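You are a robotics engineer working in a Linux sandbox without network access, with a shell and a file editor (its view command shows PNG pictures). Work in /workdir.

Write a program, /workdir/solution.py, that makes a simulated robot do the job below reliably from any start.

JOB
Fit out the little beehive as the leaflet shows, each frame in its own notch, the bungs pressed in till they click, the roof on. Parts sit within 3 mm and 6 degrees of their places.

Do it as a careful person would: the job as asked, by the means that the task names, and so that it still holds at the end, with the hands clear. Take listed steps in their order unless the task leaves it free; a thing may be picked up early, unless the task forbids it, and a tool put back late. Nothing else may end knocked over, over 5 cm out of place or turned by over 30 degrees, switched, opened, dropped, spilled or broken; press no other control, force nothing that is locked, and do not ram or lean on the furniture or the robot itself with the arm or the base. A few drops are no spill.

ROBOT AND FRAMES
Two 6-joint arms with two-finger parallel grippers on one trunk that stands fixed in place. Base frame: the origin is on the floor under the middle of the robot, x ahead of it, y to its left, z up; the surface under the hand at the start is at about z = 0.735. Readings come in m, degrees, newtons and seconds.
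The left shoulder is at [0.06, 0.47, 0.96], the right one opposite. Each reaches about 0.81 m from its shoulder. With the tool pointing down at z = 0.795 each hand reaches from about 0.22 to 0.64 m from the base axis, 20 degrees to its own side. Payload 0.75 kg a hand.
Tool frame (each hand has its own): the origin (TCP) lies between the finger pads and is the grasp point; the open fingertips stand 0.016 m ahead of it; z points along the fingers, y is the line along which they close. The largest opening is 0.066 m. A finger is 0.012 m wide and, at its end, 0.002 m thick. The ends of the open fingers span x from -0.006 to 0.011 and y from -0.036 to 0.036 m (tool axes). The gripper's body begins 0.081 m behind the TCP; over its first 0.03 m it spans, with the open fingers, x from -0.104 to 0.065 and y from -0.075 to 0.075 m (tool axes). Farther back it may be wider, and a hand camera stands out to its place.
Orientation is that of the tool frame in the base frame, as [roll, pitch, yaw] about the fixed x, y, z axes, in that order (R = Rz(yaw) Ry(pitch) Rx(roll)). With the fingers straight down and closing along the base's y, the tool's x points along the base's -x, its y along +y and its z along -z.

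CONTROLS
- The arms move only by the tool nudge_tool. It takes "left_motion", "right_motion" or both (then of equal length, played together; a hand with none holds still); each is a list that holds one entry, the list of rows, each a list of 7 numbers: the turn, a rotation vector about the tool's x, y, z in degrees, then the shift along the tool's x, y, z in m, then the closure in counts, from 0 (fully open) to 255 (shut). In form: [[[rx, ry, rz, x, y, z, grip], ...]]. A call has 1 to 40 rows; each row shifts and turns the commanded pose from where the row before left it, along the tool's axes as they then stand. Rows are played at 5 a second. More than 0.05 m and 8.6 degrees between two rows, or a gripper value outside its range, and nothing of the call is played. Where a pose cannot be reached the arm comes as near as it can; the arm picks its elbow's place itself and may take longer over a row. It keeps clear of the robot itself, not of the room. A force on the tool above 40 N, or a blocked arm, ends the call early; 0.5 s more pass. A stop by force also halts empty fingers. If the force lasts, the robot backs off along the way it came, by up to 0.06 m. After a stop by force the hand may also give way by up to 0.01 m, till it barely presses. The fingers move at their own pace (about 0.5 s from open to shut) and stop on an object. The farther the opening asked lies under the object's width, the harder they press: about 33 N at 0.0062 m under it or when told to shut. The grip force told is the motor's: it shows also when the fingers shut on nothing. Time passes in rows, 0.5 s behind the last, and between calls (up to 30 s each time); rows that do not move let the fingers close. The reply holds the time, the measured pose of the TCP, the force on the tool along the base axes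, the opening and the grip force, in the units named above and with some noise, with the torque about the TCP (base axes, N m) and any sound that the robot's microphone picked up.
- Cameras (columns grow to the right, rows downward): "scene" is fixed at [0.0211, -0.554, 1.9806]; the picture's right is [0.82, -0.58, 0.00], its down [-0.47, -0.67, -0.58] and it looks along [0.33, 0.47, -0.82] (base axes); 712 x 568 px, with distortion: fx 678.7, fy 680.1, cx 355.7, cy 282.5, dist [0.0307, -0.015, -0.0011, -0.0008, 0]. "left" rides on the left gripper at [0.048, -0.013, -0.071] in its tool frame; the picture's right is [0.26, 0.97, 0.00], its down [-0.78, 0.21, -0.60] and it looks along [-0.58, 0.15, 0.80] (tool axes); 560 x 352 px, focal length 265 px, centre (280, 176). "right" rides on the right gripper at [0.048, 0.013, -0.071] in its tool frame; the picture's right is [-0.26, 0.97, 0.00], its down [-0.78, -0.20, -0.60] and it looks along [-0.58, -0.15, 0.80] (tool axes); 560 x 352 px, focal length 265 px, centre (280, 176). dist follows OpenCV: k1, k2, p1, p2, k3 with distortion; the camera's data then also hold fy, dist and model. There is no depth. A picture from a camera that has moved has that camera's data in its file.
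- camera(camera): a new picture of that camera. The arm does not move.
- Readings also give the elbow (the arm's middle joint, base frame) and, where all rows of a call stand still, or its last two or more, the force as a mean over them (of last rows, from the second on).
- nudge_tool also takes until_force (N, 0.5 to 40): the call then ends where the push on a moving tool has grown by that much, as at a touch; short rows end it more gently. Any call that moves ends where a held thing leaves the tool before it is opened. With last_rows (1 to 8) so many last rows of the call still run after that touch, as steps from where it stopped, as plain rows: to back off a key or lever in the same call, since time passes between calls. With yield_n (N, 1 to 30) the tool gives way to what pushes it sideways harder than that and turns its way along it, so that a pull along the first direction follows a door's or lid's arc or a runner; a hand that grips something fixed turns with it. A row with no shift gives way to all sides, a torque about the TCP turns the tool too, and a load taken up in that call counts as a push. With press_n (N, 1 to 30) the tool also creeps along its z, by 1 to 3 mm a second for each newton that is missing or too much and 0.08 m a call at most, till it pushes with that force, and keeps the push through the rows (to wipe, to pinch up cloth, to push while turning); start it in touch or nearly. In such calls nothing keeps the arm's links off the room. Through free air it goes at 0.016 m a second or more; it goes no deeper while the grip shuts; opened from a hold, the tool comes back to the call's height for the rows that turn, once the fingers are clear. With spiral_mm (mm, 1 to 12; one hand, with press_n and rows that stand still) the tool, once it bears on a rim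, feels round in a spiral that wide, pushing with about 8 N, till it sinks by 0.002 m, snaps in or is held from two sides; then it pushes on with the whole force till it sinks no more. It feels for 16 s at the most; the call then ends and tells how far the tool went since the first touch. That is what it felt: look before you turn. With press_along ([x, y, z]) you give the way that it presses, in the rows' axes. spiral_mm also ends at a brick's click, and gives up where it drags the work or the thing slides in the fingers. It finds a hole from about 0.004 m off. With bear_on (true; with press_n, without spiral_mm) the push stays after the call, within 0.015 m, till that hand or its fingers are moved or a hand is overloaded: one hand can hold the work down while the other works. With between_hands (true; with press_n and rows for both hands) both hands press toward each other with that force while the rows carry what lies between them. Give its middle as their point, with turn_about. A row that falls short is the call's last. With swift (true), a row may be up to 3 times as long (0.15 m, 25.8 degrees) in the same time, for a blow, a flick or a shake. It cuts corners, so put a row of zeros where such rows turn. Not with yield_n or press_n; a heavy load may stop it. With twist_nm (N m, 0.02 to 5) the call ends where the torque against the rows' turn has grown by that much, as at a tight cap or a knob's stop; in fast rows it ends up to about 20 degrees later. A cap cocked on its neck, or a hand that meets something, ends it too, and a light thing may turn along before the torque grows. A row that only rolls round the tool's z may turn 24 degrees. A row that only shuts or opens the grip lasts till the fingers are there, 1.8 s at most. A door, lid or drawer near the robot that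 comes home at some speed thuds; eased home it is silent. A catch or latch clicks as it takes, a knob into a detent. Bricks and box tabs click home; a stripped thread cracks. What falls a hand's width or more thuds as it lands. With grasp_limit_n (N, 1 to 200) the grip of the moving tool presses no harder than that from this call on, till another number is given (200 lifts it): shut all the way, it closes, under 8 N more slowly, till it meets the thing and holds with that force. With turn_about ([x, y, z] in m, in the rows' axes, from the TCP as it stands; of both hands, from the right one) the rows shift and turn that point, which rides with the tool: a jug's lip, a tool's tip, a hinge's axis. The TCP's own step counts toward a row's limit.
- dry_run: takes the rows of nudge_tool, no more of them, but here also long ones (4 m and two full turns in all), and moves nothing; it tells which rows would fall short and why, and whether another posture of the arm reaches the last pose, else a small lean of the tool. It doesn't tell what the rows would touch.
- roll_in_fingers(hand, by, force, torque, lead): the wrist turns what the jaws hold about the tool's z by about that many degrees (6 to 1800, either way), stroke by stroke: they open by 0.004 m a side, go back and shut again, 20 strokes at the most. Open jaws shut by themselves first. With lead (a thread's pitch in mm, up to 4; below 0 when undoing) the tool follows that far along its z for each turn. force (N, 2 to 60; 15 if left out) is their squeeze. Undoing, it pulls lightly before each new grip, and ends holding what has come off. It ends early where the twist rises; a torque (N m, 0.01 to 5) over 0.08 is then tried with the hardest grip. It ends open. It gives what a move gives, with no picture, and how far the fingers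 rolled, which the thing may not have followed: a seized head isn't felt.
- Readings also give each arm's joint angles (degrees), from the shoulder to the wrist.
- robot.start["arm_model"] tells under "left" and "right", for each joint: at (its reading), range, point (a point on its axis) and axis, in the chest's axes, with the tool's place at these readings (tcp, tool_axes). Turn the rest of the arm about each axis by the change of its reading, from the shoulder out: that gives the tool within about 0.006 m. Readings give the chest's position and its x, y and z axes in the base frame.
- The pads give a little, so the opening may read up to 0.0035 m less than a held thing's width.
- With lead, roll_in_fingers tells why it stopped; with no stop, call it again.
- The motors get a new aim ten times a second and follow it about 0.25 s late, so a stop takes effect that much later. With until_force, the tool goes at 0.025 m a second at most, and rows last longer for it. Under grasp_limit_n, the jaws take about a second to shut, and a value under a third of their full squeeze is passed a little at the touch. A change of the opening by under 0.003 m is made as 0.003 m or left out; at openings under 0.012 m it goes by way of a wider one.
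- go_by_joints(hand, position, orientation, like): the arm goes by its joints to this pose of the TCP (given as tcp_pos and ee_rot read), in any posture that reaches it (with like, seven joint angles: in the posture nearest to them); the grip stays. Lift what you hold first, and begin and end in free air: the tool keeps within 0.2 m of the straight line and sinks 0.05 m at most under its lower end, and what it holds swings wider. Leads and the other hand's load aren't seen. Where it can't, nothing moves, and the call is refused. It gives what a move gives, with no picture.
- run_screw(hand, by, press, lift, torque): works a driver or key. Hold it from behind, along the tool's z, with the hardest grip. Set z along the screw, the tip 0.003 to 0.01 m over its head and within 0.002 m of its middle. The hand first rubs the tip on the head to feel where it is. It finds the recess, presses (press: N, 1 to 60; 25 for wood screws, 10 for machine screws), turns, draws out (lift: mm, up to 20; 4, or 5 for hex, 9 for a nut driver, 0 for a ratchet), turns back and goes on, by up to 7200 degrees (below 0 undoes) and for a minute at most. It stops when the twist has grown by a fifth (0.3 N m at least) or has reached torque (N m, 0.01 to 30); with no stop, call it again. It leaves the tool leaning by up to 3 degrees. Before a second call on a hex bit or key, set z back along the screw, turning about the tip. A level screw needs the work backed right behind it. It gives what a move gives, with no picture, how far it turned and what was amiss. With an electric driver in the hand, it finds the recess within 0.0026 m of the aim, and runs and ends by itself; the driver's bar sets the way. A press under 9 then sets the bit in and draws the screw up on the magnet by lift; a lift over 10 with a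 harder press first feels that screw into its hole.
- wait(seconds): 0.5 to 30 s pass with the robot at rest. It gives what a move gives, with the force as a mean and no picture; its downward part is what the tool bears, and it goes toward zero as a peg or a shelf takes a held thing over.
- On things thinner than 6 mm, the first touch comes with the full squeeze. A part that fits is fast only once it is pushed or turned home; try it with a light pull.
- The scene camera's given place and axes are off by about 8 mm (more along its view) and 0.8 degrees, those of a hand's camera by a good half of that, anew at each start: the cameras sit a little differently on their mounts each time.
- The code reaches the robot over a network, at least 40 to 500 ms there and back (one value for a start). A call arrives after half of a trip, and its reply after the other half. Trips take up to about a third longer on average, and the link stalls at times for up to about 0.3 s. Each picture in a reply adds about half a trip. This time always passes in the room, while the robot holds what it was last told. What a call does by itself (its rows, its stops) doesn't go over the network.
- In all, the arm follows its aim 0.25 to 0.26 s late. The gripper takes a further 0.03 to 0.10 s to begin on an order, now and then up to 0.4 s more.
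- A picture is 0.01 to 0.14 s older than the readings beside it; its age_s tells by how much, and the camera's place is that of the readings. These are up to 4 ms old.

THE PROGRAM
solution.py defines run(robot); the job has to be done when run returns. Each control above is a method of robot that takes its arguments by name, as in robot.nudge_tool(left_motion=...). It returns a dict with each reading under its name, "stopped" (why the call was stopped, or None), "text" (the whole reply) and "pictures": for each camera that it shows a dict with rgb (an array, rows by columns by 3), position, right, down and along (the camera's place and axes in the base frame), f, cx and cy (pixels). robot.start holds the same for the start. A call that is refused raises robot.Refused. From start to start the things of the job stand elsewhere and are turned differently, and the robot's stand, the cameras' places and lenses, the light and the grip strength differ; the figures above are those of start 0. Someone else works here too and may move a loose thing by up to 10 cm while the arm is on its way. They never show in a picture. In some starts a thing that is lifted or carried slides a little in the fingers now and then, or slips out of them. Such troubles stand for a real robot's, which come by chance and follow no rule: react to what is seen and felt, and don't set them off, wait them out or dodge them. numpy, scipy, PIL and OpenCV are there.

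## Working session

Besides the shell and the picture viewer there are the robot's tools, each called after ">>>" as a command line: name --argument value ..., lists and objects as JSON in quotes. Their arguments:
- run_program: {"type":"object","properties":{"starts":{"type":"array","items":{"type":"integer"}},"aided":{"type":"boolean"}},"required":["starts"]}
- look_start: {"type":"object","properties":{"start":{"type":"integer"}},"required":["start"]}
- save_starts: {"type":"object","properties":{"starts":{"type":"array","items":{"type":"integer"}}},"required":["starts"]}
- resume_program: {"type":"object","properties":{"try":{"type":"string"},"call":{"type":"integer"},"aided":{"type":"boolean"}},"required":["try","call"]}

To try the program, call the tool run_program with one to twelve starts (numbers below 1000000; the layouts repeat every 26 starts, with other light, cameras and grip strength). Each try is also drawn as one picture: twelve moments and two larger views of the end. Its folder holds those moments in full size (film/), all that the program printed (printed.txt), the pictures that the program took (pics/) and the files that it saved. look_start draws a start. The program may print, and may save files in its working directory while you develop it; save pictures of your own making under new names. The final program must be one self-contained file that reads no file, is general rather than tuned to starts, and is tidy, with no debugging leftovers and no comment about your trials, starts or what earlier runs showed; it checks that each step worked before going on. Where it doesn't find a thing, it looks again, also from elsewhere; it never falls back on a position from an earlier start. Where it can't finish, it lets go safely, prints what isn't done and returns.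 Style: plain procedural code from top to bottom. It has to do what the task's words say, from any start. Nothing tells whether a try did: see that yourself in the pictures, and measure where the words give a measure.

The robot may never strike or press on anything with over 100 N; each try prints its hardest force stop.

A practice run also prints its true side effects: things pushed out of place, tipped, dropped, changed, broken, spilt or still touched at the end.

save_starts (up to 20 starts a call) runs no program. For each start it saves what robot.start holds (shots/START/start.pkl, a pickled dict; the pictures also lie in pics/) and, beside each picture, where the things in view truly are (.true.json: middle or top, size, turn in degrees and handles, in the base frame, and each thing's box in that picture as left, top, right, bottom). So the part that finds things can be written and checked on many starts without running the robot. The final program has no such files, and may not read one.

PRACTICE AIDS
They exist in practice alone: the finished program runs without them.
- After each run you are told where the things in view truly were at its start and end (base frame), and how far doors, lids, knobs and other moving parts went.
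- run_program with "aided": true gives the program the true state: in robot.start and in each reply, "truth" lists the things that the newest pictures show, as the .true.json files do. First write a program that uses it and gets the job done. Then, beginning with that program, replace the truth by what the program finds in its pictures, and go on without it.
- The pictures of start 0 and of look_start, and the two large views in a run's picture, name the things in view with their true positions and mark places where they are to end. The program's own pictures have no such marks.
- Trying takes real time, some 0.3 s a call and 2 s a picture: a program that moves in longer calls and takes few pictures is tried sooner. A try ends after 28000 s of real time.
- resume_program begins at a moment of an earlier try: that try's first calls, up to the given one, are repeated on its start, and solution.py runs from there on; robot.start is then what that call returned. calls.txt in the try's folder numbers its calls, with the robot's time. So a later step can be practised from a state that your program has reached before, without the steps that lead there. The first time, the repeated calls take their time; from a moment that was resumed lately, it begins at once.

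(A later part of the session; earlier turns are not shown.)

```bash
cd /workdir && cat src/a_* src/b_* src/c_*
```

```text
"""Fits out the little beehive with two arms, guided by the cameras.

Every thing of the kit is a set of convex solids whose edges are fitted to the pictures. The hive
serves to calibrate both arms; then each part is found, gripped, measured in the fingers, put in
its place and checked there. Lengths are in m, those of the solids in mm, angles in degrees.
"""
import itertools

import cv2
import numpy as np
from scipy.optimize import linear_sum_assignment, lsq_linear
from scipy.spatial import ConvexHull, KDTree
from scipy.spatial.transform import Rotation

random = np.random.default_rng(1)
X, Y, Z = np.eye(3)


# ---------------------------------------------------------------- poses

def turn(axis, degrees):
    """Rotation matrices about axis 0, 1 or 2."""
    angle = np.radians(degrees)
    i, j = (axis + 1) % 3, (axis + 2) % 3
    R = np.zeros(np.shape(angle) + (3, 3))
    R[..., axis, axis] = 1
    R[..., i, i] = R[..., j, j] = np.cos(angle)
    R[..., j, i], R[..., i, j] = np.sin(angle), -np.sin(angle)
    return R


def pose(R=np.eye(3), p=(0, 0, 0)):
    T = np.zeros(np.broadcast_shapes(R.shape[:-2], np.shape(p)[:-1]) + (4, 4))
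    T[..., :3, :3], T[..., :3, 3], T[..., 3, 3] = R, p, 1
    return T


def shift(p):
    return pose(p=p)


def inverse(T):
    R = np.swapaxes(T[..., :3, :3], -1, -2)
    return pose(R, -(R @ T[..., :3, 3:])[..., 0])


def apply(T, points):
    return np.asarray(points) @ np.swapaxes(T[..., :3, :3], -1, -2) + T[..., None, :3, 3]


def as_pose(step):
    """The pose of a step: a shift and a rotation vector in radians."""
    return pose(Rotation.from_rotvec(step[..., 3:]).as_matrix(), step[..., :3])


def as_step(T):
    return np.concatenate([T[..., :3, 3], Rotation.from_matrix(T[..., :3, :3]).as_rotvec()], -1)


def adjoint(T):
    """Carries a small step in the frame T over into the frame that T is given in."""
    R = T[:3, :3]
    return np.block([[R, np.cross(T[:3, 3], R.T).T], [0 * R, R]])


def spread(mm, degrees):
    """Standard deviations of a step."""
    return np.r_[np.broadcast_to(mm, 3) / 1000, np.radians(np.broadcast_to(degrees, 3))]


def covariance(mm, degrees, frame=np.eye(4)):
    """Covariance of a step whose deviations are given in another frame."""
    root = adjoint(frame) * spread(mm, degrees)
    return root @ root.T


def between(start, end, count):
    """Poses along the straight way from start to end, the start left out."""
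    return start @ as_pose(np.linspace(0, 1, count + 1)[1:, None] * as_step(inverse(start) @ end))


def apart(A, B):
    """Distance and angle between two poses."""
    step = as_step(inverse(A) @ B)
    return np.linalg.norm(step[..., :3], axis=-1), np.degrees(np.linalg.norm(step[..., 3:], axis=-1))


# ---------------------------------------------------------------- shapes of the kit

def box(x0, x1, y0, y1, z0, z1):
    return np.array([[x, y, z] for x in (x0, x1) for y in (y0, y1) for z in (z0, z1)], float)


def bevelled(x0, x1, y0, y1, z0, z1, by):
    return np.vstack([box(x0, x1, y0, y1, z0, z1 - by), box(x0 + by, x1 - by, y0 + by, y1 - by, z0, z1)])


def rounded(x0, x1, y0, y1, z0, z1, by):
    return np.vstack([box(x0, x1, y0 + by, y1 - by, z0 + by, z1 - by), box(x0 + by, x1 - by, y0, y1, z0 + by, z1 - by),
                      box(x0 + by, x1 - by, y0 + by, y1 - by, z0, z1)])


def ring(x, y, z, radius, count=24):
    angle = np.arange(count) * 2 * np.pi / count
    return np.c_[x + radius * np.cos(angle), y + radius * np.sin(angle), np.full(count, z)]


def turned(x, y, profile, count=24):
    return np.vstack([ring(x, y, z, radius, count) for z, radius in profile])


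def mirrored(axis, *solids):
    flip = 1 - 2 * np.eye(3)[axis]
    return list(solids) + [(stuff, corners * flip) for stuff, corners in solids]


NOTCHES = [(97, 19.1), (63, 19.1), (29, 19.1), (-5, 19.1), (-39, 19.1), (-66, 11.1), (-95, 15.1)]


def hive_solids():
    """The hive: x leads from its entrance to its back, z up from its feet."""
    solids = [('teal', box(-66, 66, -127, 127, 13.6, 23.4)), ('teal', rounded(-85, -60, -40.2, 40.2, 12, 21.8, 2)),
              ('black', box(-66.3, -66, -20, 20, 21.8, 33.8))]
    solids += mirrored(0, ('teal', box(59.9, 66, -114.9, 114.9, 23.4, 116.1)),
                       ('wood', box(49.8, 59.9, -114.9, 114.9, 23.4, 98.9)))
    solids += mirrored(1, ('teal', box(-66, 66, 114.9, 127, 23.4, 116.1)),
                       ('metal', box(-81.6, -66, 25.8, 31, 21.8, 39.8)),
                       ('metal', box(-81.6, -79.1, 18, 25.8, 21.8, 39.8)),
                       ('wood', rounded(-124.2, -60, 19.9, 36.2, 2, 11.8, 2)),
                       ('peg', turned(-101, 28, [(11.8, 2.9), (23.8, 2.9), (24.9, 2)], 12)),
                       *mirrored(0, ('wood', box(48, 62.5, 100.5, 116.8, 0, 13.6))))
    edges = [114.9] + [y + side * width / 2 for y, width in NOTCHES for side in (1, -1)] + [-114.9]
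    for high, low in zip(edges[::2], edges[1::2]):
        crest = box(49.8, 59.9, low + (low > -114), high - (high < 114), 115, 117)
        solids += mirrored(0, ('wood', np.vstack([box(49.8, 59.9, low, high, 98.9, 115), crest])))
    return solids


def frame_solids(bar, comb):
    return [(bar, box(-59, 59, -9, 9, 71, 82)), ('comb', box(-39, 39, -comb, comb, 7, 71)),
            ('wood', box(-39, 39, -8, 8, 0, 7))] + mirrored(0, ('wood', box(39, 45.5, -8, 8, 0, 71)))


def holder_solids(x, y, height):
    return (mirrored(1, ('holder', box(-x, x, y - 3.3, y, 0, height)))
            + mirrored(0, ('holder', box(x - 3.3, x, 3.3 - y, y - 3.3, 0, height))))


def finger_solids(width):
    """The fingers in the tool's frame: a wedge, a bulge and a base each."""
    wedge = np.array([[8, 0.36, 16.2], [-1.55, 0.1, 15.6], [8, 1.85, 16.2], [-1.55, 1.6, 15.6],
                      [21, 7, -47], [-27.5, 7.2, -57], [21, 28.8, -47], [-27.5, 33, -57]])
    bulge = turned(14.5, -51.4, [(7.8, 12.9), (25, 12.9)], 16)[:, [0, 2, 1]]
    aside = Y * width * 500
    return mirrored(1, ('wedge', wedge + aside), ('bulge', bulge + aside), ('base', box(-25, 24, 8, 25, -68, -54) + aside))


HAND_BODY = [('rail', box(-27, 30, -75, 75, -111, -81)), ('motor', box(-30, 30, -25, 25, -215, -111)),
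             ('bracket', box(-65, -30, -14, 14, -135, -112)), ('camera', box(30, 65, -25, 25, -90, -62)),
             ('block', apply(pose(turn(1, 25), [-82.5, 0, -104.6]), box(-22, 22, -22, 22, -30, 0)))]
SOLIDS = {
    'hive': hive_solids(),
    'block': [('red', box(-6, 6, -25, 25, 8, 30)), ('red', bevelled(-6, 6, -13, 13, 30, 44, 1))]
    + mirrored(1, ('red', box(-6, 6, 6, 25, 0, 8))),
    'landing': [('yellow', box(-19.5, 19.5, -40, 40, 0, 7.6)), ('yellow', bevelled(-19.5, -9.5, -18, 18, 7.6, 19.6, 1))],
    'honey': frame_solids('yellow', 8),
    'brood': frame_solids('brown', 8),
    'foundation': frame_solids('white', 1.5),
    'excluder': [('metal', box(-59, 59, -5, 5, 76.5, 87)), ('metal', box(-42.3, 42.3, -3, 3, 0, 8))]
    + mirrored(0, ('metal', box(42.3, 48.2, -3, 3, 0, 76.5))),
    'feeder': [('green', box(-59, 59, -7, 7, 73.3, 84))] + mirrored(1, ('green', box(-47, 47, 14, 17.1, 0, 72.8)))
    + mirrored(0, ('green', box(44, 47, -14, 14, 0, 72.8))) + [('green', box(-44, 44, -14, 14, 0, 3.2))],
    'crown': [('wood', box(-66, 66, -127, 127, 3.9, 10.6)), ('wood', box(-57.6, 57.6, -7, 7, 10.6, 27.8))]
    + mirrored(0, ('wood', box(57.6, 66, -127, 127, 10.6, 30)))
    + mirrored(1, ('wood', box(-57.6, 57.6, 118.4, 127, 10.6, 30)), ('wood', box(-47.5, 47.5, 94, 113, 0, 3.9))),
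    'bung': [('black', turned(0, 0, [(7, 14), (20.8, 14), (22, 12.8)])), ('cork', turned(0, 0, [(0, 7.5), (1.5, 9), (7, 9)]))],
    'roof': [('teal', bevelled(-8, 8, -45, 45, 38.8, 58.7, 1.5)), ('tin', box(-75.8, 75.8, -136.8, 136.8, 32.7, 38.8)),
             ('teal', box(-75, 75, -136, 136, 0, 32.7))],
    'frame holder': holder_solids(50, 12.8, 12),
    'excluder holder': holder_solids(51.6, 6.6, 10),
    'board': [('grey', box(-175, 155, -440, 440, -9, 0))],
    'table': [('wood', box(-2000, 2000, -2000, 2000, -500, -9))],
    'stand': [('black', box(-500, 180, -650, 650, 0, 840))] + mirrored(1, ('black', box(-20, 140, 390, 550, 840, 1010))),
    'leaflet': [('paper', box(0, 150, -235, 235, 0, 305))],
    'clutter': [('any', box(-400, 300, -700, 700, 0, 95))],
}
HOLES = {'landing': [ring(4, y, 7.6, 3.55, 16) for y in (-28, 28)], 'crown': [ring(0, y, 10.6, 9.4) for y in (-69.5, 69.5)]}


def build_model(solids, holes=(), gap=2.0):
    """Points along those edges of the solids that can show, and the solids' bounding planes."""
    planes, edges = [], [(a, b, Z, Z, -1) for hole in holes for a, b in zip(hole, np.roll(hole, 1, 0))]
    for number, (_, corners) in enumerate(solids):
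        hull = ConvexHull(corners)
        faces = hull.equations
        planes.append(faces[np.unique(faces.round(4) + 0.0, axis=0, return_index=True)[1]])
        for face, neighbours in enumerate(hull.neighbors):
            for corner, other in enumerate(neighbours):
                if other > face and faces[face, :3] @ faces[other, :3] < 0.9999:
                    ends = corners[np.delete(hull.simplices[face], corner)]
                    edges.append((*ends, faces[face, :3], faces[other, :3], number))
    start, end, first, second, solid = map(np.array, zip(*edges))
    length = np.linalg.norm(end - start, axis=1)
    count = np.maximum(1, np.round(length / gap)).astype(int)
    edge = np.repeat(np.arange(len(edges)), count)
    points = start[edge] + (end - start)[edge] * np.concatenate([(np.arange(n) + 0.5) / n for n in count])[:, None]
    first, second, solid = first[edge], second[edge], solid[edge]
    most = max(map(len, planes))
    planes = np.array([np.resize(faces, (most, 4)) for faces in planes])

    # An edge is gone where a solid of the same stuff continues one of its faces, or where it is buried.
    ways = np.array([first - second, second - first, first + second])
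    inside = np.array([(planes[..., :3] @ (points + 0.2 * way).T + planes[..., 3:]).max(1) < 0 for way in ways])
    inside &= np.arange(len(solids))[:, None] != solid
    beside = np.where(inside.any(1), inside.argmax(1), -1)
    filled = (beside >= 0).sum(0)
    stuff = np.array([name for name, _ in solids] + ['hole'])
    keep = (solid < 0) | (filled % 2 == 0) | ((filled == 1) & (stuff[beside[:2].max(0)] != stuff[solid]))
    outward = ways[np.where(beside[2] < 0, 2, np.where(beside[0] < 0, 0, 1)), np.arange(len(points))]
    samples = dict(points=points / 1000, along=((end - start) / count[:, None])[edge] / 1000, outward=outward / 4000,
                   first=first, second=second, stuff=stuff[solid], convex=(filled == 0) & (solid >= 0),
                   smooth=(solid >= 0) & ((first * second).sum(1) > 0.85))
    boxes = np.array([[corners.min(0), corners.max(0)] for _, corners in solids]) / 1000
    return dict({key: value[keep] for key, value in samples.items()}, planes=planes * [1, 1, 1, 0.001], boxes=boxes,
                outline=box(*np.c_[boxes[:, 0].min(0), boxes[:, 1].max(0)].ravel()))


def surface_points(solids, gap):
    """The solids' corners, and points on their faces about gap apart."""
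    points = []
    for _, corners in solids:
        triangles = corners[ConvexHull(corners).simplices]
        count = int(2 * np.ptp(corners, axis=0).max() / gap) + 1
        shares = np.array([(i, j, count - i - j) for i in range(count + 1) for j in range(count + 1 - i)]) / count
        dense = np.vstack([corners, *(shares @ triangles)])
        points += [corners[::len(corners) // 12 + 1], dense[np.unique(np.round(dense / gap), axis=0, return_index=True)[1]]]
    return np.unique(np.vstack(points), axis=0) / 1000


MODELS = {kind: build_model(solids, HOLES.get(kind, ()), 2.0 if kind not in ('table', 'stand', 'clutter') else 200)
          for kind, solids in SOLIDS.items()}


# ---------------------------------------------------------------- fitting shapes to pictures

def project(picture, points):
    """Pixels of points that are given in the camera's frame."""
    depth = np.maximum(points[..., 2], 1e-3)
    x, y = points[..., 0] / depth, points[..., 1] / depth
    if picture.get('dist') is not None:
        k1, k2, p1, p2 = picture['dist'][:4]
        r = np.minimum(x * x + y * y, 1)
        radial = 1 + k1 * r + k2 * r * r
        x, y = x * radial + 2 * p1 * x * y + p2 * (r + 2 * x * x), y * radial + p1 * (r + 2 * y * y) + 2 * p2 * x * y
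    return np.stack([picture['f'] * x + picture['cx'], (picture.get('fy') or picture['f']) * y + picture['cy']], -1) - 0.5


def eye_of(picture):
    return inverse(picture['view'])[:3, 3]


def pixel_values(image, pixels, outside):
    column, row = np.moveaxis(np.round(pixels).astype(int), -1, 0)
    height, width = image.shape[:2]
    values = image[np.clip(row, 0, height - 1), np.clip(column, 0, width - 1)]
    values[(column < 2) | (column > width - 3) | (row < 2) | (row > height - 3)] = outside
    return values


def develop(shot):
    """A picture of the robot with what the fitting needs; 'view' takes points into the camera's frame."""
    axes = Rotation.from_matrix(np.array([shot['right'], shot['down'], shot['along']], float).T).as_matrix()
    return dict(shot, view=inverse(pose(axes, shot['position'])), hidden=np.zeros(shot['rgb'].shape[:2], bool),
                light=cv2.GaussianBlur(shot['rgb'].astype(np.float32) + 30, (0, 0), 0.7),
                hsv=cv2.cvtColor(cv2.GaussianBlur(shot['rgb'].astype(np.float32), (0, 0), 1), cv2.COLOR_RGB2HSV))


def mask_of(picture, solids, T):
    """The pixels that solids at the pose T cover."""
    mask = np.zeros(picture['rgb'].shape[:2], np.uint8)
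    for _, corners in solids:
        local = apply(picture['view'] @ T, corners / 1000)
        if local[:, 2].max() > 0.01:
            cv2.fillConvexPoly(mask, cv2.convexHull(np.clip(project(picture, local), -9000, 9000).round().astype(np.int32)), 1)
    return cv2.dilate(mask, np.ones((5, 5), np.uint8)) > 0


def free_share(model, eye, points):
    """How much of each line of sight from eye to the points is free of the model's solids."""
    if len(points) > 3000:
        return np.concatenate([free_share(model, eye, half) for half in np.array_split(points, 2)])
    planes = model['planes'].astype(np.float32)
    height = (planes[..., :3] @ eye.astype(np.float32) + planes[..., 3])[..., None]
    rise = planes[..., :3] @ (points - eye).T.astype(np.float32)
    crossing = -height / np.where(rise == 0, np.float32(1e-12), rise)
    entry = np.where(rise < 0, crossing, 0).max(1)
    return np.where(entry < np.where(rise >= 0, crossing, 1).min(1), entry, 1).min(0)


def unscreened(eye, points, screens):
    """Which of the points can be seen from eye past the screens (model, pose)."""
    seen = np.ones(len(points), bool)
    for model, T in screens:
        seen[seen] = free_share(model, apply(inverse(T), [eye])[0], apply(inverse(T), points[seen])) == 1
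    return seen


def shown(picture, model, T, screens=(), in_view=True):
    """Edge points of the model at the pose T that the camera can see, about three pixels apart."""
    local = picture['view'] @ T
    eye = inverse(local)[:3, 3]
    points = apply(local, model['points'])
    pixels = project(picture, points)
    first, second = (((eye - model['points']) * model[face]).sum(1) > 0 for face in ('first', 'second'))
    good = (points[:, 2] > 0.015) & (~model['smooth'] | (first != second)) & (first | second | ~model['convex'])
    if in_view:
        good &= ~pixel_values(picture['hidden'], pixels, True)
    index = np.flatnonzero(good)
    size = np.linalg.norm(project(picture, points[index] + model['along'][index] @ local[:3, :3].T) - pixels[index], axis=1)
    index = index[np.diff(np.floor(np.cumsum(np.minimum(size / 3, 1))), prepend=0) > 0]
    lifted = apply(T, model['points'][index] + model['outward'][index])
    index = index[unscreened(eye_of(picture), lifted, [(model, T), *screens])]

    # An edge that shows close behind a nearer one would be mistaken for it.
    pairs = index[KDTree(pixels[index]).query_pairs(4, output_type='ndarray')]
    depth = points[pairs, 2]
    return np.setdiff1d(index, pairs[depth > depth[:, ::-1] * (1 + 12 / picture['f'])])


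def edge_offsets(picture, model, T, index, reach):
    """For each edge point: pixels to the nearest edge of the picture, its strength, how a step of T moves the point,
    and the variance of the offset, which counts in that real edges are rounded."""
    local = picture['view'] @ T
    points = apply(local, model['points'][index])
    pixels = project(picture, points)
    tangent = project(picture, points + 0.1 * model['along'][index] @ local[:3, :3].T) - pixels
    tangent /= np.linalg.norm(tangent, axis=1, keepdims=True) + 1e-12
    normal = np.c_[-tangent[:, 1], tangent[:, 0]]
    slope = np.c_[normal, -(normal * points[:, :2]).sum(1) / points[:, 2]] * (picture['f'] / points[:, 2:]) @ local[:3, :3]
    ticks = np.arange(-reach - 1, reach + 1.01, 0.5)
    line = pixels[:, None] + ticks[:, None] * normal[:, None]
    profile = sum(cv2.remap(picture['light'], (line + side * tangent[:, None]).astype(np.float32), None, cv2.INTER_LINEAR,
                            borderMode=cv2.BORDER_REPLICATE) for side in (-1.2, 0, 1.2))
    contrast = np.linalg.norm((profile[:, 2:] - profile[:, :-2]) / profile.mean(1, keepdims=True), axis=2)
    before, here, after, ticks = contrast[:, :-2], contrast[:, 1:-1], contrast[:, 2:], ticks[2:-2]
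    peak = (here >= before) & (here > after) & (here > 0.03) & ~pixel_values(picture['hidden'], line[:, 2:-2], True)
    merit = peak * np.sqrt(np.minimum(here, 0.6)) * np.exp(-0.5 * (ticks / (0.6 * reach)) ** 2)
    best = np.arange(len(index)), merit.argmax(1)
    found = merit[best] > 0
    offset = ticks[best[1]] + 0.25 * (before - after)[best] / np.minimum((before - 2 * here + after)[best], -1e-6)
    return (found * offset, found * np.minimum(here[best] / 0.15, 1), np.c_[slope, np.cross(model['points'][index], slope)],
            reach ** 2 / 2 + (0.0015 * picture['f'] / points[:, 2]) ** 2)


def refine(views, T, expected, doubt, reaches=(8, 5, 3, 2, 2)):
    """Fits a pose to the edges in views (picture, model, screens), given what was expected and with what covariance."""
    prior = np.linalg.inv(doubt)
    for number, reach in enumerate(reaches):
        if number % 2 == 0:
            indices = [shown(picture, model, T, screens) for picture, model, screens in views]
        found = [edge_offsets(picture, model, T, index, reach)
                 for (picture, model, _), index in zip(views, indices) if len(index)]
        if not found:
            return dict(pose=expected, doubt=doubt, score=0.0, count=0, strain=0.0)
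        offset, strength, jacobian, variance = map(np.concatenate, zip(*found))
        away, step = as_step(inverse(expected) @ T), np.zeros(6)
        for scale in (0.5, 0.5, 0.3, 0.3):
            weight = strength / (1 + ((offset - jacobian @ step) / (scale * reach)) ** 2) ** 2 / variance
            information = jacobian.T * weight @ jacobian + prior
            step = np.linalg.solve(information, jacobian.T * weight @ offset - prior @ away)
        T = T @ as_pose(step)
    score = np.mean(strength * np.exp(-0.5 * ((offset - jacobian @ step) / 0.8) ** 2))
    strain = (away + step) @ prior @ (away + step)
    return dict(pose=T, doubt=np.linalg.inv(information), score=score, count=len(offset), strain=strain)


def edge_maps(picture, blur):
    """How near each pixel lies to an edge, for each of twelve directions."""
    if ('edges', blur) not in picture:
        across, down = (cv2.Sobel(np.log(picture['light']), -1, *way) / 8 for way in ((1, 0), (0, 1)))
        a, b, c = (across * across).sum(2), (down * down).sum(2), (across * down).sum(2)
        strength, angle = np.clip((np.sqrt(a + b) - 0.02) / 0.1, 0, 1) * ~picture['hidden'], np.arctan2(2 * c, a - b)
        disc = cv2.getStructuringElement(cv2.MORPH_ELLIPSE, (2 * blur + 1, 2 * blur + 1))
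        maps = [cv2.GaussianBlur(strength * np.maximum(np.cos(angle - k * np.float32(np.pi / 6)), 0) ** 6, (0, 0), 0.8)
                for k in range(12)]
        maps = np.dstack([cv2.GaussianBlur(cv2.dilate(one, disc), (0, 0), 0.6 * blur) for one in maps])
        maps[picture['hidden']] = maps[:2] = maps[-2:] = maps[:, :2] = maps[:, -2:] = 0.2
        picture['edges', blur] = (250 * maps).astype(np.uint8)
    return picture['edges', blur]


def rough_scores(picture, model, poses, index, blur):
    """How well these edge points lie on the picture's edges, for many poses."""
    maps, scores = edge_maps(picture, blur), []
    index = index[::len(index) // 90 + 1]
    for first in range(0, len(poses), 4000):
        local = (picture['view'] @ poses[first:first + 4000]).astype(np.float32)
        pixels = project(picture, apply(local, model['points'][index].astype(np.float32)))
        tangent = project(picture, apply(local, (model['points'] + model['along'])[index].astype(np.float32))) - pixels
        direction = np.round(np.arctan2(tangent[..., 0], -tangent[..., 1]) * (12 / np.pi)).astype(int) % 12
        column, row = (np.clip(pixels[..., k] + 0.5, 0, maps.shape[1 - k] - 1).astype(int) for k in (0, 1))
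        scores.append(maps[row, column, direction].sum(1) / 250 / max(len(index), 1))
    return np.concatenate(scores)


def merit(fit):
    return (fit['score'] - 0.3) * fit['count'] - fit['strain'] / 2


def search(views, expected, doubt, tries=3000, keep=5):
    """Like refine, but it first tries many poses that the covariance allows."""
    poses = expected @ as_pose(random.normal(size=(tries, 6)) @ np.linalg.cholesky(doubt).T)
    scores = sum(rough_scores(picture, model, poses, shown(picture, model, expected, screens), 4)
                 for picture, model, screens in views)
    starts = [expected, *poses[np.argsort(-scores)[:keep]]]
    return max((refine(views, start, expected, doubt, (10, 8, 5, 3, 2, 2)) for start in starts), key=merit)
```

```bash
cd /workdir && cat src/d_* src/e_* src/f_*
```

```text
# ---------------------------------------------------------------- the arms

HANDS = ('left', 'right')
OTHER = {'left': 'right', 'right': 'left'}
SIDE = {'left': -1, 'right': 1}
UPPER_ARM, FOREARM, TOOL = np.array([0.06, 0, 0.2999]), 0.3, 0.19973
STRAIGHT = np.degrees(np.arctan2(UPPER_ARM[0], UPPER_ARM[2]))
LOWEST, HIGHEST = np.array([-175, -104, 15, -175, 8, -175]), np.array([175, 70, 178, 175, 126, 175])
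STIFFNESS = np.array([200, 265, 227, 57, 60, 10])
LOADS = {'roof': 2.3, 'crown board': 1.4}
OPEN = 0.066
arms, sounds = {}, []


def shoulder(hand):
    return np.array([0.06, -0.47 * SIDE[hand], 0.96])


def linkage(hand, q):
    """Elbow, wrist and tool pose that an arm without faults has at the joint angles q."""
    q = np.moveaxis(q, -1, 0)
    upper = turn(2, SIDE[hand] * q[0]) @ turn(1, q[1])
    lower = upper @ turn(1, q[2])
    elbow = shoulder(hand) + upper @ UPPER_ARM
    wrist = elbow + FOREARM * lower[..., 2]
    R = lower @ turn(2, SIDE[hand] * q[3]) @ turn(1, q[4]) @ turn(2, SIDE[hand] * q[5])
    return elbow, wrist, pose(R, wrist + TOOL * R[..., 2])


def tool_pose(hand, q=None):
    """Where the tool truly is when the joints read q, or as they read now."""
    arm = arms[hand]
    return arm['base'] @ linkage(hand, (arm['q'] if q is None else q) + arm['offsets'])[2] @ arm['flange']


def joints_for(hand, T):
    """Joint readings that bring the tool truly to the poses T; a straight elbow means out of reach."""
    arm = arms[hand]
    T = inverse(arm['base']) @ T @ inverse(arm['flange'])
    x, y, z = np.moveaxis(T[..., :3, 3] - TOOL * T[..., :3, 2] - shoulder(hand), -1, 0)
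    upper, square = np.linalg.norm(UPPER_ARM), x * x + y * y + z * z
    bend = np.arccos(np.clip((square - upper ** 2 - FOREARM ** 2) / (2 * upper * FOREARM), -1, 1))
    lift = np.arctan2(np.hypot(x, y), z) - np.arctan2(FOREARM * np.sin(bend), upper + FOREARM * np.cos(bend))
    waist = np.arctan2(y, x)
    M = np.swapaxes(turn(2, np.degrees(waist)) @ turn(1, np.degrees(lift + bend)), -1, -2) @ T[..., :3, :3]
    q = np.degrees(np.stack([waist, lift, bend, np.arctan2(M[..., 1, 2], M[..., 0, 2]), np.arccos(np.clip(M[..., 2, 2], -1, 1)),
                             np.arctan2(M[..., 2, 1], -M[..., 2, 0])], -1))
    return q * [SIDE[hand], 1, 1, SIDE[hand], 1, SIDE[hand]] + [0, -STRAIGHT, STRAIGHT, 0, 0, 0] - arm['offsets']


def joint_room(q):
    """Degrees left to the nearest limit of a joint."""
    return np.minimum(q - LOWEST, HIGHEST - q).min(-1)


def derivative(function, values, size=0.01):
    """Steps in its own frame that the pose function(values) makes for a change of each value."""
    back = inverse(function(values))
    return np.array([as_step(back @ function(values + size * unit)) for unit in np.eye(len(values))]).T / size


def note_pose(hand, read):
    """Sharpens the coarse joint readings with the finer reading of the tool's pose."""
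    arm, noise = arms[hand], spread(0.1, 0.05)
    jacobian = derivative(lambda q: linkage(hand, q)[2], arm['q']) / noise[:, None]
    miss = as_step(inverse(linkage(hand, arm['q'])[2]) @ read) / noise
    arm['q'] = arm['q'] + np.linalg.solve(jacobian.T @ jacobian + np.eye(6) / 0.06 ** 2, jacobian.T @ miss)


def read_pose(hand, reply):
    return pose(Rotation.from_euler('xyz', reply[hand + '_ee_rot'], degrees=True).as_matrix(), reply[hand + '_tcp_pos'])


def note_readings(reply):
    sounds.append(str(reply.get('heard')))
    for hand, arm in arms.items():
        arm['q'], arm['width'] = np.delete(reply[hand + '_joint angles'], 2), reply[hand + '_grip_width']
        arm['force'] = np.array(reply[hand + '_wrist_force'])
        note_pose(hand, read_pose(hand, reply))
    return reply


def lever_of(hand, q):
    T = linkage(hand, q)[2]
    return np.hypot(*(T[:3, 3] - 0.12 * T[:3, 2] - shoulder(hand))[:2])


def lag(hand, q, way):
    """How far the soft joints rest from their command after moving this way (1, -1, or 0 for the middle)."""
    lever, load = lever_of(hand, q), LOADS.get(arms[hand]['held'], 0)
    forward = np.array([-0.1, 1.3 * lever - 0.45, -0.2, -0.15, -0.05, -0.15])
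    backward = np.array([0.1, (5.4 + 0.4 * load) * lever - 0.05, 0.75 + 0.1 * load, 0.15, 0.35, 0.15])
    return (forward + backward + way * (forward - backward)) / 2


def grip_counts(width):
    return int(round(255 * (1 - np.clip(width / OPEN, 0, 1))))


def send(robot, hand, commands):
    """Leads the arm's command through these joint angles, a row each, or more where a row would be too long."""
    arm, rows, reached = arms[hand], [], []
    for command in commands:
        start = reached[-1] if reached else arm['command']
        length, angle = apart(linkage(hand, start)[2], linkage(hand, command)[2])
        count = int(max(length / 0.04, angle / 7, np.abs(command - start).max() / 9)) + 1
        way = np.linspace(start, command, count + 1)
        poses = linkage(hand, way)[2]
        steps = as_step(inverse(poses[:-1]) @ poses[1:])
        rows += np.c_[np.degrees(steps[:, 3:]), steps[:, :3], np.full(count, grip_counts(arm['grip']))].tolist()
        reached += list(way[1:])
    for first in range(0, len(rows), 40):
        reply = note_readings(robot.nudge_tool(**{hand + '_motion': [rows[first:first + 40]]}))
        arm['command'] = reached[:first + 40][-1]
        if reply['stopped']:
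            arm['command'] = arm['q'] - lag(hand, arm['q'], 0)
            return False
    return True


def follow(robot, hand, path, touching=False):
    """Moves the joints along a path, taking up their play wherever one of them turns back."""
    arm = arms[hand]
    before = last = arm['q']
    behind, way, commands = before - arm['command'], np.zeros(6), []
    for q in path:
        way = np.where(np.abs(q - last) > 0.02, np.sign(q - last), way)
        needed = np.where(way != 0, lag(hand, q, way), np.clip(behind, lag(hand, q, 1), lag(hand, q, -1)))
        if np.abs(needed - behind).max() > 0.6:
            commands.append(last - behind - 0.9 * (needed - behind))
        commands.append(q - needed)
        last, behind = q, needed
    done = send(robot, hand, commands)
    if done and not touching:
        behind = arm['q'] - arm['command']
        possible = np.clip(behind, lag(hand, arm['q'], 1), lag(hand, arm['q'], -1))
        moved = (way != 0) & (np.ptp(np.vstack([before, *path[:-1], arm['q']]), axis=0) > 0.1)
        arm['command'] = arm['command'] + 0.8 * (behind - np.where(moved, lag(hand, arm['q'], way), possible))
    return done


def eased(start, end, hand):
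    """Joint angles from start to end, slow at both ends."""
    length, angle = apart(tool_pose(hand, start), tool_pose(hand, end))
    count = int(max(length / 0.028, angle / 5, np.abs(end - start).max() / 5.5)) + 2
    return start + (end - start) * (1 - np.cos(np.linspace(0, np.pi, count + 1)[1:, None])) / 2


def straight(hand, start, end, pace):
    """Joint angles that take the tool straight from one pose to another near by."""
    length, angle = apart(start, end)
    return np.clip(joints_for(hand, between(start, end, int(max(length / pace, angle / 3)) + 1)), LOWEST, HIGHEST)


def set_grip(robot, hand, width):
    arms[hand]['grip'] = width
    send(robot, hand, [arms[hand]['command']])


def start_arms(robot):
    for hand in HANDS:
        camera = inverse(develop(robot.start['pictures'][hand])['view'] @ read_pose(hand, robot.start))
        arms[hand] = dict(base=np.eye(4), offsets=np.zeros(6), flange=np.eye(4), given_camera=camera, camera=camera,
                          grip=OPEN, held=None)
    note_readings(robot.start)
    for hand, arm in arms.items():
        arm['command'] = arm['q'] - lag(hand, arm['q'], 0)


# ---------------------------------------------------------------- keeping clear of the room

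things = {}
FINGER_POINTS = np.vstack([surface_points(finger_solids(0)[:1], 7), surface_points(finger_solids(0)[1:3], 16)])
BODY_POINTS = surface_points(HAND_BODY, 22)


class Trouble(Exception):
    """A step that did not work out."""


def put_thing(name, kind, T):
    things[name] = dict(things.get(name, {}), kind=kind, pose=T)


def model_of(name):
    return MODELS[things[name]['kind']]


def standing(*but):
    """The things whose place is known and that no hand holds."""
    held = [arm['held'] for arm in arms.values()]
    return [name for name, thing in things.items() if thing['pose'] is not None and name not in held and name not in but]


def hand_points(width):
    """Points on the hand, and the room to leave around each."""
    finger = FINGER_POINTS + Y * width / 2
    points = np.vstack([finger, finger * [1, -1, 1], BODY_POINTS])
    return points, np.clip(-0.06 * points[:, 2], 0, 0.005)


def distance_to(model, points, far):
    """How far points in the model's frame lie outside the boxes round its solids, up to far."""
    boxes, points = model['boxes'].astype(np.float32), points.astype(np.float32)
    distance = np.maximum(boxes[:, 0].min(0) - points, points - boxes[:, 1].max(0)).max(-1)
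    x, y, z = points[distance < far].T.copy()
    least = np.full(len(x), far, np.float32)
    for (x0, y0, z0), (x1, y1, z1) in boxes:
        least = np.minimum(least, np.maximum.reduce([x0 - x, x - x1, y0 - y, y - y1, z0 - z, z - z1]))
    distance[distance < far] = least
    return np.minimum(distance, far)


def room_around(points, pad, but=(), far=0.05):
    """For sets of points (sets, points, 3): the least distance of each set to the standing things, up to far."""
    room = np.full(len(points), far)
    low, high = points.min(1), points.max(1)
    for name in standing(*but):
        model, T = model_of(name), things[name]['pose']
        corners = apply(T, model['outline'])
        near = np.maximum(corners.min(0) - high, low - corners.max(0)).max(1) < far + np.max(pad)
        if near.any():
            distance = distance_to(model, apply(inverse(T), points[near]), far + np.max(pad)) - pad
            room[near] = np.minimum(room[near], distance.min(1))
    return room


def arm_points(hand, q, width=None):
    """Points on the forearm and on the hand, as it is or else empty and opened so far, with the room to leave around each."""
    arm = arms[hand]
    points, pad = hand_points(arm['grip'] if width is None else width)
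    if arm['held'] and width is None:
        carried = apply(things[arm['held']]['in tool'], model_of(arm['held'])['points'][::5])
        points, pad = np.vstack([points, carried]), np.r_[pad, np.zeros(len(carried))]
    elbow, wrist, _ = linkage(hand, q + arm['offsets'])
    forearm = apply(arm['base'], elbow[:, None] + np.linspace(0, 1, 8)[:, None] * (wrist - elbow)[:, None])
    return np.concatenate([apply(tool_pose(hand, q), points), forearm], 1), np.r_[pad, np.full(8, 0.045)]


def arm_gap(points, pad, other, other_pad):
    """For each set of one arm's points: the least distance to any of the other arm's."""
    gap, nearest = KDTree(other.reshape(-1, 3)).query(points[:, ::-3], distance_upper_bound=0.15)
    return (gap - other_pad[nearest % len(other_pad)] - pad[::-3]).min(1)


def clearance(hand, q, width=None, coming=()):
    """For each of many sets of joint angles: the least distance to the room and to the other arm, also at its coming angles."""
    own, other = arm_points(hand, q, width), arm_points(OTHER[hand], np.array([arms[OTHER[hand]]['q'], *coming]))
    return np.minimum(room_around(*own), arm_gap(*own, *other) - 0.03)


def raised(hand, q, height):
    """Joint angles with the hand so much higher, and drawn in as far as that takes."""
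    T = shift(Z * height) @ tool_pose(hand, q)
    out = T[:3, 3] - TOOL * T[:3, 2] - apply(arms[hand]['base'], [shoulder(hand)])[0]
    T[:2, 3] += out[:2] * min(0, np.sqrt(max(0.58 ** 2 - out[2] ** 2, 0.01)) / np.hypot(*out[:2]) - 1)
    higher = joints_for(hand, T)
    if joint_room(higher) < 0 or np.abs(higher - q)[3:].max() > 60:
        higher[3:] = q[3:]
    return np.clip(higher, LOWEST, HIGHEST)


def way_grade(hand, stations):
    """How well a way keeps clear of everything, from 0 (too close) to 3; near its ends it may come as close as they are."""
    q = np.vstack([stations[0], *(eased(a, b, hand) for a, b in zip(stations, stations[1:]))])
    q = np.vstack([np.stack([q[:-1], (q[:-1] + q[1:]) / 2], 1).reshape(-1, 6), q[-1]])
    gone = np.r_[0, np.cumsum(np.linalg.norm(np.diff(tool_pose(hand, q)[:, :3, 3], axis=0), axis=1))]
    room = clearance(hand, q)
    return sum((room + 0.002 > np.minimum(np.minimum(room[0] + slope * gone, room[-1] + slope * (gone[-1] - gone)), margin)).all()
               for margin, slope in ((0.008, 0.1), (0.025, 0.1), (0.025, 0.3)))


def ways_to(hand, goal):
    """Ways to try, each as a list of stations: the direct one, ever higher ones, and then detours."""
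    start = arms[hand]['q']
    for ups in sorted(itertools.product((0, 0.04, 0.09, 0.15, 0.22), repeat=2), key=sum):
        yield [start, *(raised(hand, q, up) for q, up in zip((start, goal), ups) if up), goal]
    for _ in range(60):
        first, last = (raised(hand, q, random.uniform(0.02, 0.2)) for q in (start, goal))
        middle = (first + last) / 2 + random.normal(size=6) * [12, 10, 15, 25, 20, 25] - [0, 15, -10, 0, 0, 0]
        yield [start, first, np.clip(middle, LOWEST, HIGHEST), last, goal]


def travel(robot, hand, goal):
    """Takes the arm to these joint angles through free air."""
    grade, way = 0, None
    for number, stations in enumerate(ways_to(hand, goal)):
        grade, way = max((grade, way), (way_grade(hand, stations), stations), key=lambda one: one[0])
        if grade > (2 if number < 24 else 1):
            break
    if grade < 3: note('way grade', grade, number)  #D
    if way is None:
        raise Trouble('the %s arm finds no free way' % hand)
    if not follow(robot, hand, np.vstack([eased(a, b, hand) for a, b in zip(way, way[1:])])):
        raise Trouble('the %s arm was stopped on its way' % hand)


def park(robot, hand):
    resting = np.array([-60, -25, 112, 0, 90, 0])
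    if np.abs(arms[hand]['q'] - resting).max() > 5:
        travel(robot, hand, resting)


# ---------------------------------------------------------------- looking, and calibrating on the hive

BOARD_TOP, BOARD_THICKNESS = 0.744, 0.009
FAULTS = np.r_[1, 1, 1, 3, 2, 3, spread([18, 18, 6], 0.7), spread(1.5, 0.3)]
scene = {}


def photograph(robot, camera):
    picture = develop(robot.camera(camera=camera)['pictures'][camera])
    if camera in arms:
        arm = arms[camera]
        note_pose(camera, inverse(arm['given_camera'] @ picture['view']))
        picture.update(q=arm['q'], width=arm['width'])
        place_picture(picture, camera)
    else:
        picture['view'] = scene.get('view', picture['view'])
    for hand, arm in arms.items():
        if hand != camera and (arm['held'] or camera == 'scene'):
            picture['hidden'] |= mask_of(picture, finger_solids(arm['width']) + HAND_BODY, tool_pose(hand))
    return picture


def place_picture(picture, hand):
    tool = tool_pose(hand, picture['q'])
    picture['view'] = inverse(tool @ arms[hand]['camera'])
    picture['hidden'] = mask_of(picture, finger_solids(picture['width']), tool)


def screens(*but):
    """What may stand in the way of a look."""
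    held = [(model_of(arm['held']), tool_pose(hand) @ things[arm['held']]['in tool'])
            for hand, arm in arms.items() if arm['held'] not in (None, *but)]
    return held + [(model_of(name), things[name]['pose']) for name in standing('table', 'board', 'stand', 'clutter', *but)]


def viewpoints(hand, target, distances, elevations, count=2500):
    """Joint angles from which the hand's camera looks past the fingers at the target."""
    azimuth, roll = random.uniform(-180, 180, (2, count))
    sight = turn(2, azimuth) @ turn(1, 90 + random.uniform(*elevations, count)) @ turn(2, roll)
    camera = pose(sight @ turn(0, -17), target - sight[:, :, 2] * random.uniform(*distances, (count, 1)))
    q = joints_for(hand, camera @ inverse(arms[hand]['camera']))
    return q[(joint_room(q) > 8) & (np.abs(q[:, 3]) < 110)]


def sets_level(T, height):
    return pose(turn(2, np.degrees(np.arctan2(T[1, 0] - T[0, 1], T[0, 0] + T[1, 1]))), [T[0, 3], T[1, 3], height])


def find_hive(robot):
    """Finds the hive in the scene camera's picture. From here on, all places are reckoned from it."""
    x, y, yaw = (v.ravel() for v in np.meshgrid(np.arange(0.4, 0.7, 0.007), np.arange(-0.3, 0.3, 0.007), np.arange(-16, 17, 4)))
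    poses = pose(turn(2, yaw), np.c_[x, y, np.full(len(x), BOARD_TOP)])
    for _ in range(3):
        picture = photograph(robot, 'scene')
        scores = rough_scores(picture, MODELS['hive'], poses, shown(picture, MODELS['hive'], poses[len(poses) // 2]), 2)
        fits = []
        for start in poses[np.argsort(-scores)[:12]]:
            doubt = covariance([10, 10, 1], [0.2, 0.2, 3]) + covariance(8, 0.6, inverse(picture['view'] @ start))
            fits.append((refine([(picture, MODELS['hive'], ())], start, start, doubt, (5, 4, 3, 2, 2)), start, doubt))
        fit, start, doubt = max(fits, key=lambda one: one[0]['score'])
        if fit['score'] > 0.4:
            break
    else:
        raise Trouble('the hive was not found')
    views = [(picture, MODELS['hive'], ()), (picture, MODELS['board'], [(MODELS['hive'], fit['pose'])])]
    seen = refine(views, fit['pose'], start, doubt, (5, 4, 3, 2, 2))['pose']
    hive = sets_level(seen, BOARD_TOP)
    scene['view'] = picture['view'] = picture['view'] @ seen @ inverse(hive)
    for name in ('hive', 'board', 'table', 'clutter'):
        put_thing(name, name, hive)
    put_thing('leaflet', 'leaflet', hive @ pose(turn(1, 32), [0.17, 0, -BOARD_THICKNESS]))
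    return picture


def calibrate_camera(hand, pictures):
    """Finds the camera's true place on the hand from the outlines of the fingers."""
    views, given = [], arms[hand]['given_camera']
    for picture in pictures:
        model = build_model(finger_solids(picture['width']), gap=0.5)
        tips = (model['stuff'] == 'wedge') & (model['points'][:, 2] > -0.036)
        model.update({key: value[tips] for key, value in model.items() if len(value) == len(tips)}, smooth=tips[tips])
        views.append((dict(picture, view=np.eye(4), hidden=np.zeros_like(picture['hidden'])), model, ()))
    fit = search(views, inverse(given), covariance(3.5, 0.3, given), 6000, 8)
    arms[hand]['camera'] = inverse(fit['pose'])
    return fit['score'] > 0.6


def hive_in_camera(hand, q, faults):
    """Gives the arm these faults, in units of their usual size; returns where its camera would see the hive."""
    arm, values = arms[hand], faults * FAULTS
    arm.update(offsets=values[:6], base=shift(shoulder(hand)) @ as_pose(values[6:12]) @ shift(-shoulder(hand)),
               flange=as_pose(values[12:]))
    return inverse(tool_pose(hand, q) @ arm['camera']) @ things['hive']['pose']


def fit_faults(hand, sightings):
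    """The arm's faults that explain the sightings of the hive best, their covariance, and each sighting's misfit."""
    faults = np.zeros(len(FAULTS))
    for round_ in range(7):
        information, pull, misfits = np.eye(len(faults)), -faults, []
        for q, seen, doubt in sightings:
            jacobian = derivative(lambda values: hive_in_camera(hand, q, values), faults)
            miss, weight = as_step(inverse(hive_in_camera(hand, q, faults)) @ seen), np.linalg.inv(doubt)
            misfits.append(miss @ weight @ miss)
            weight = weight / (1 + misfits[-1] / 20 * (round_ > 2))
            information, pull = information + jacobian.T @ weight @ jacobian, pull + jacobian.T @ weight @ miss
        faults = faults + np.linalg.solve(information, pull)
    return faults, np.linalg.inv(information), np.array(misfits)


def telling_views(hand, count):
    """Views of the hive that together tell most about the arm's faults, in a handy order."""
    candidates = viewpoints(hand, apply(things['hive']['pose'], [[-0.02, 0, 0.08]])[0], (0.2, 0.3), (35, 80))
    candidates = candidates[clearance(hand, candidates, OPEN) > 0.04][:60]
    rows = [derivative(lambda values: hive_in_camera(hand, q, values), np.zeros(len(FAULTS))) / spread(0.4, 0.15)[:, None]
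            for q in candidates]
    hive_in_camera(hand, arms[hand]['q'], np.zeros(len(FAULTS)))
    information, chosen = np.eye(len(FAULTS)), []
    for _ in range(count):
        chosen.append(np.argmax([np.linalg.slogdet(information + row.T @ row)[1] for row in rows]))
        information = information + rows[chosen[-1]].T @ rows[chosen[-1]]
    return sorted(candidates[chosen], key=lambda q: q[5])


def sight_hive(hand, pictures):
    """Fits the hive to one picture after the other, each guided by those before, and gives the arm the faults that
    explain them. Sightings at odds with the rest are made anew. Returns how many agree."""
    sightings, (faults, doubt, misfits) = {}, fit_faults(hand, [])
    for _ in range(3):
        for number in sorted(set(range(len(pictures))) - set(sightings)):
            picture = pictures[number]
            jacobian = derivative(lambda values: hive_in_camera(hand, picture['q'], values), faults)
            noise = covariance(0.2, 0.04, inverse(hive_in_camera(hand, picture['q'], faults)))
            place_picture(picture, hand)
            leeway = jacobian @ doubt @ jacobian.T + 25 * noise
            fit = search([(picture, MODELS['hive'], ())], things['hive']['pose'], leeway, 8000)
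            if fit['score'] > 0.55:
                sightings[number] = picture['q'], picture['view'] @ fit['pose'], fit['doubt'] + noise
                faults, doubt, misfits = fit_faults(hand, sightings.values())
        note('misfits', hand, list(sightings), misfits)  #D
        sightings = {number: sightings[number] for number, misfit in zip(sightings, misfits) if misfit < 20}
        faults, doubt, misfits = fit_faults(hand, sightings.values())
    hive_in_camera(hand, arms[hand]['q'], faults)
    return len(sightings)


def calibrate_arm(robot, hand):
    """Looks at the hive from several sides and works out how the arm and its camera differ from their readings."""
    pictures = []
    for count in (6, 4, 4):
        for q, width in zip(telling_views(hand, count), (OPEN, 0.045, 0.025, 0.035, 0.055, OPEN)):
            arms[hand]['grip'] = width
            travel(robot, hand, q)
            pictures.append(photograph(robot, hand))
        arms[hand]['grip'] = OPEN
        if calibrate_camera(hand, pictures) and sight_hive(hand, pictures) >= 6:
            arms[hand]['open view'] = pictures[0]
            return put_thing('stand', 'stand', arms[hand]['base'])
    raise Trouble('the %s arm could not be calibrated' % hand)
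```

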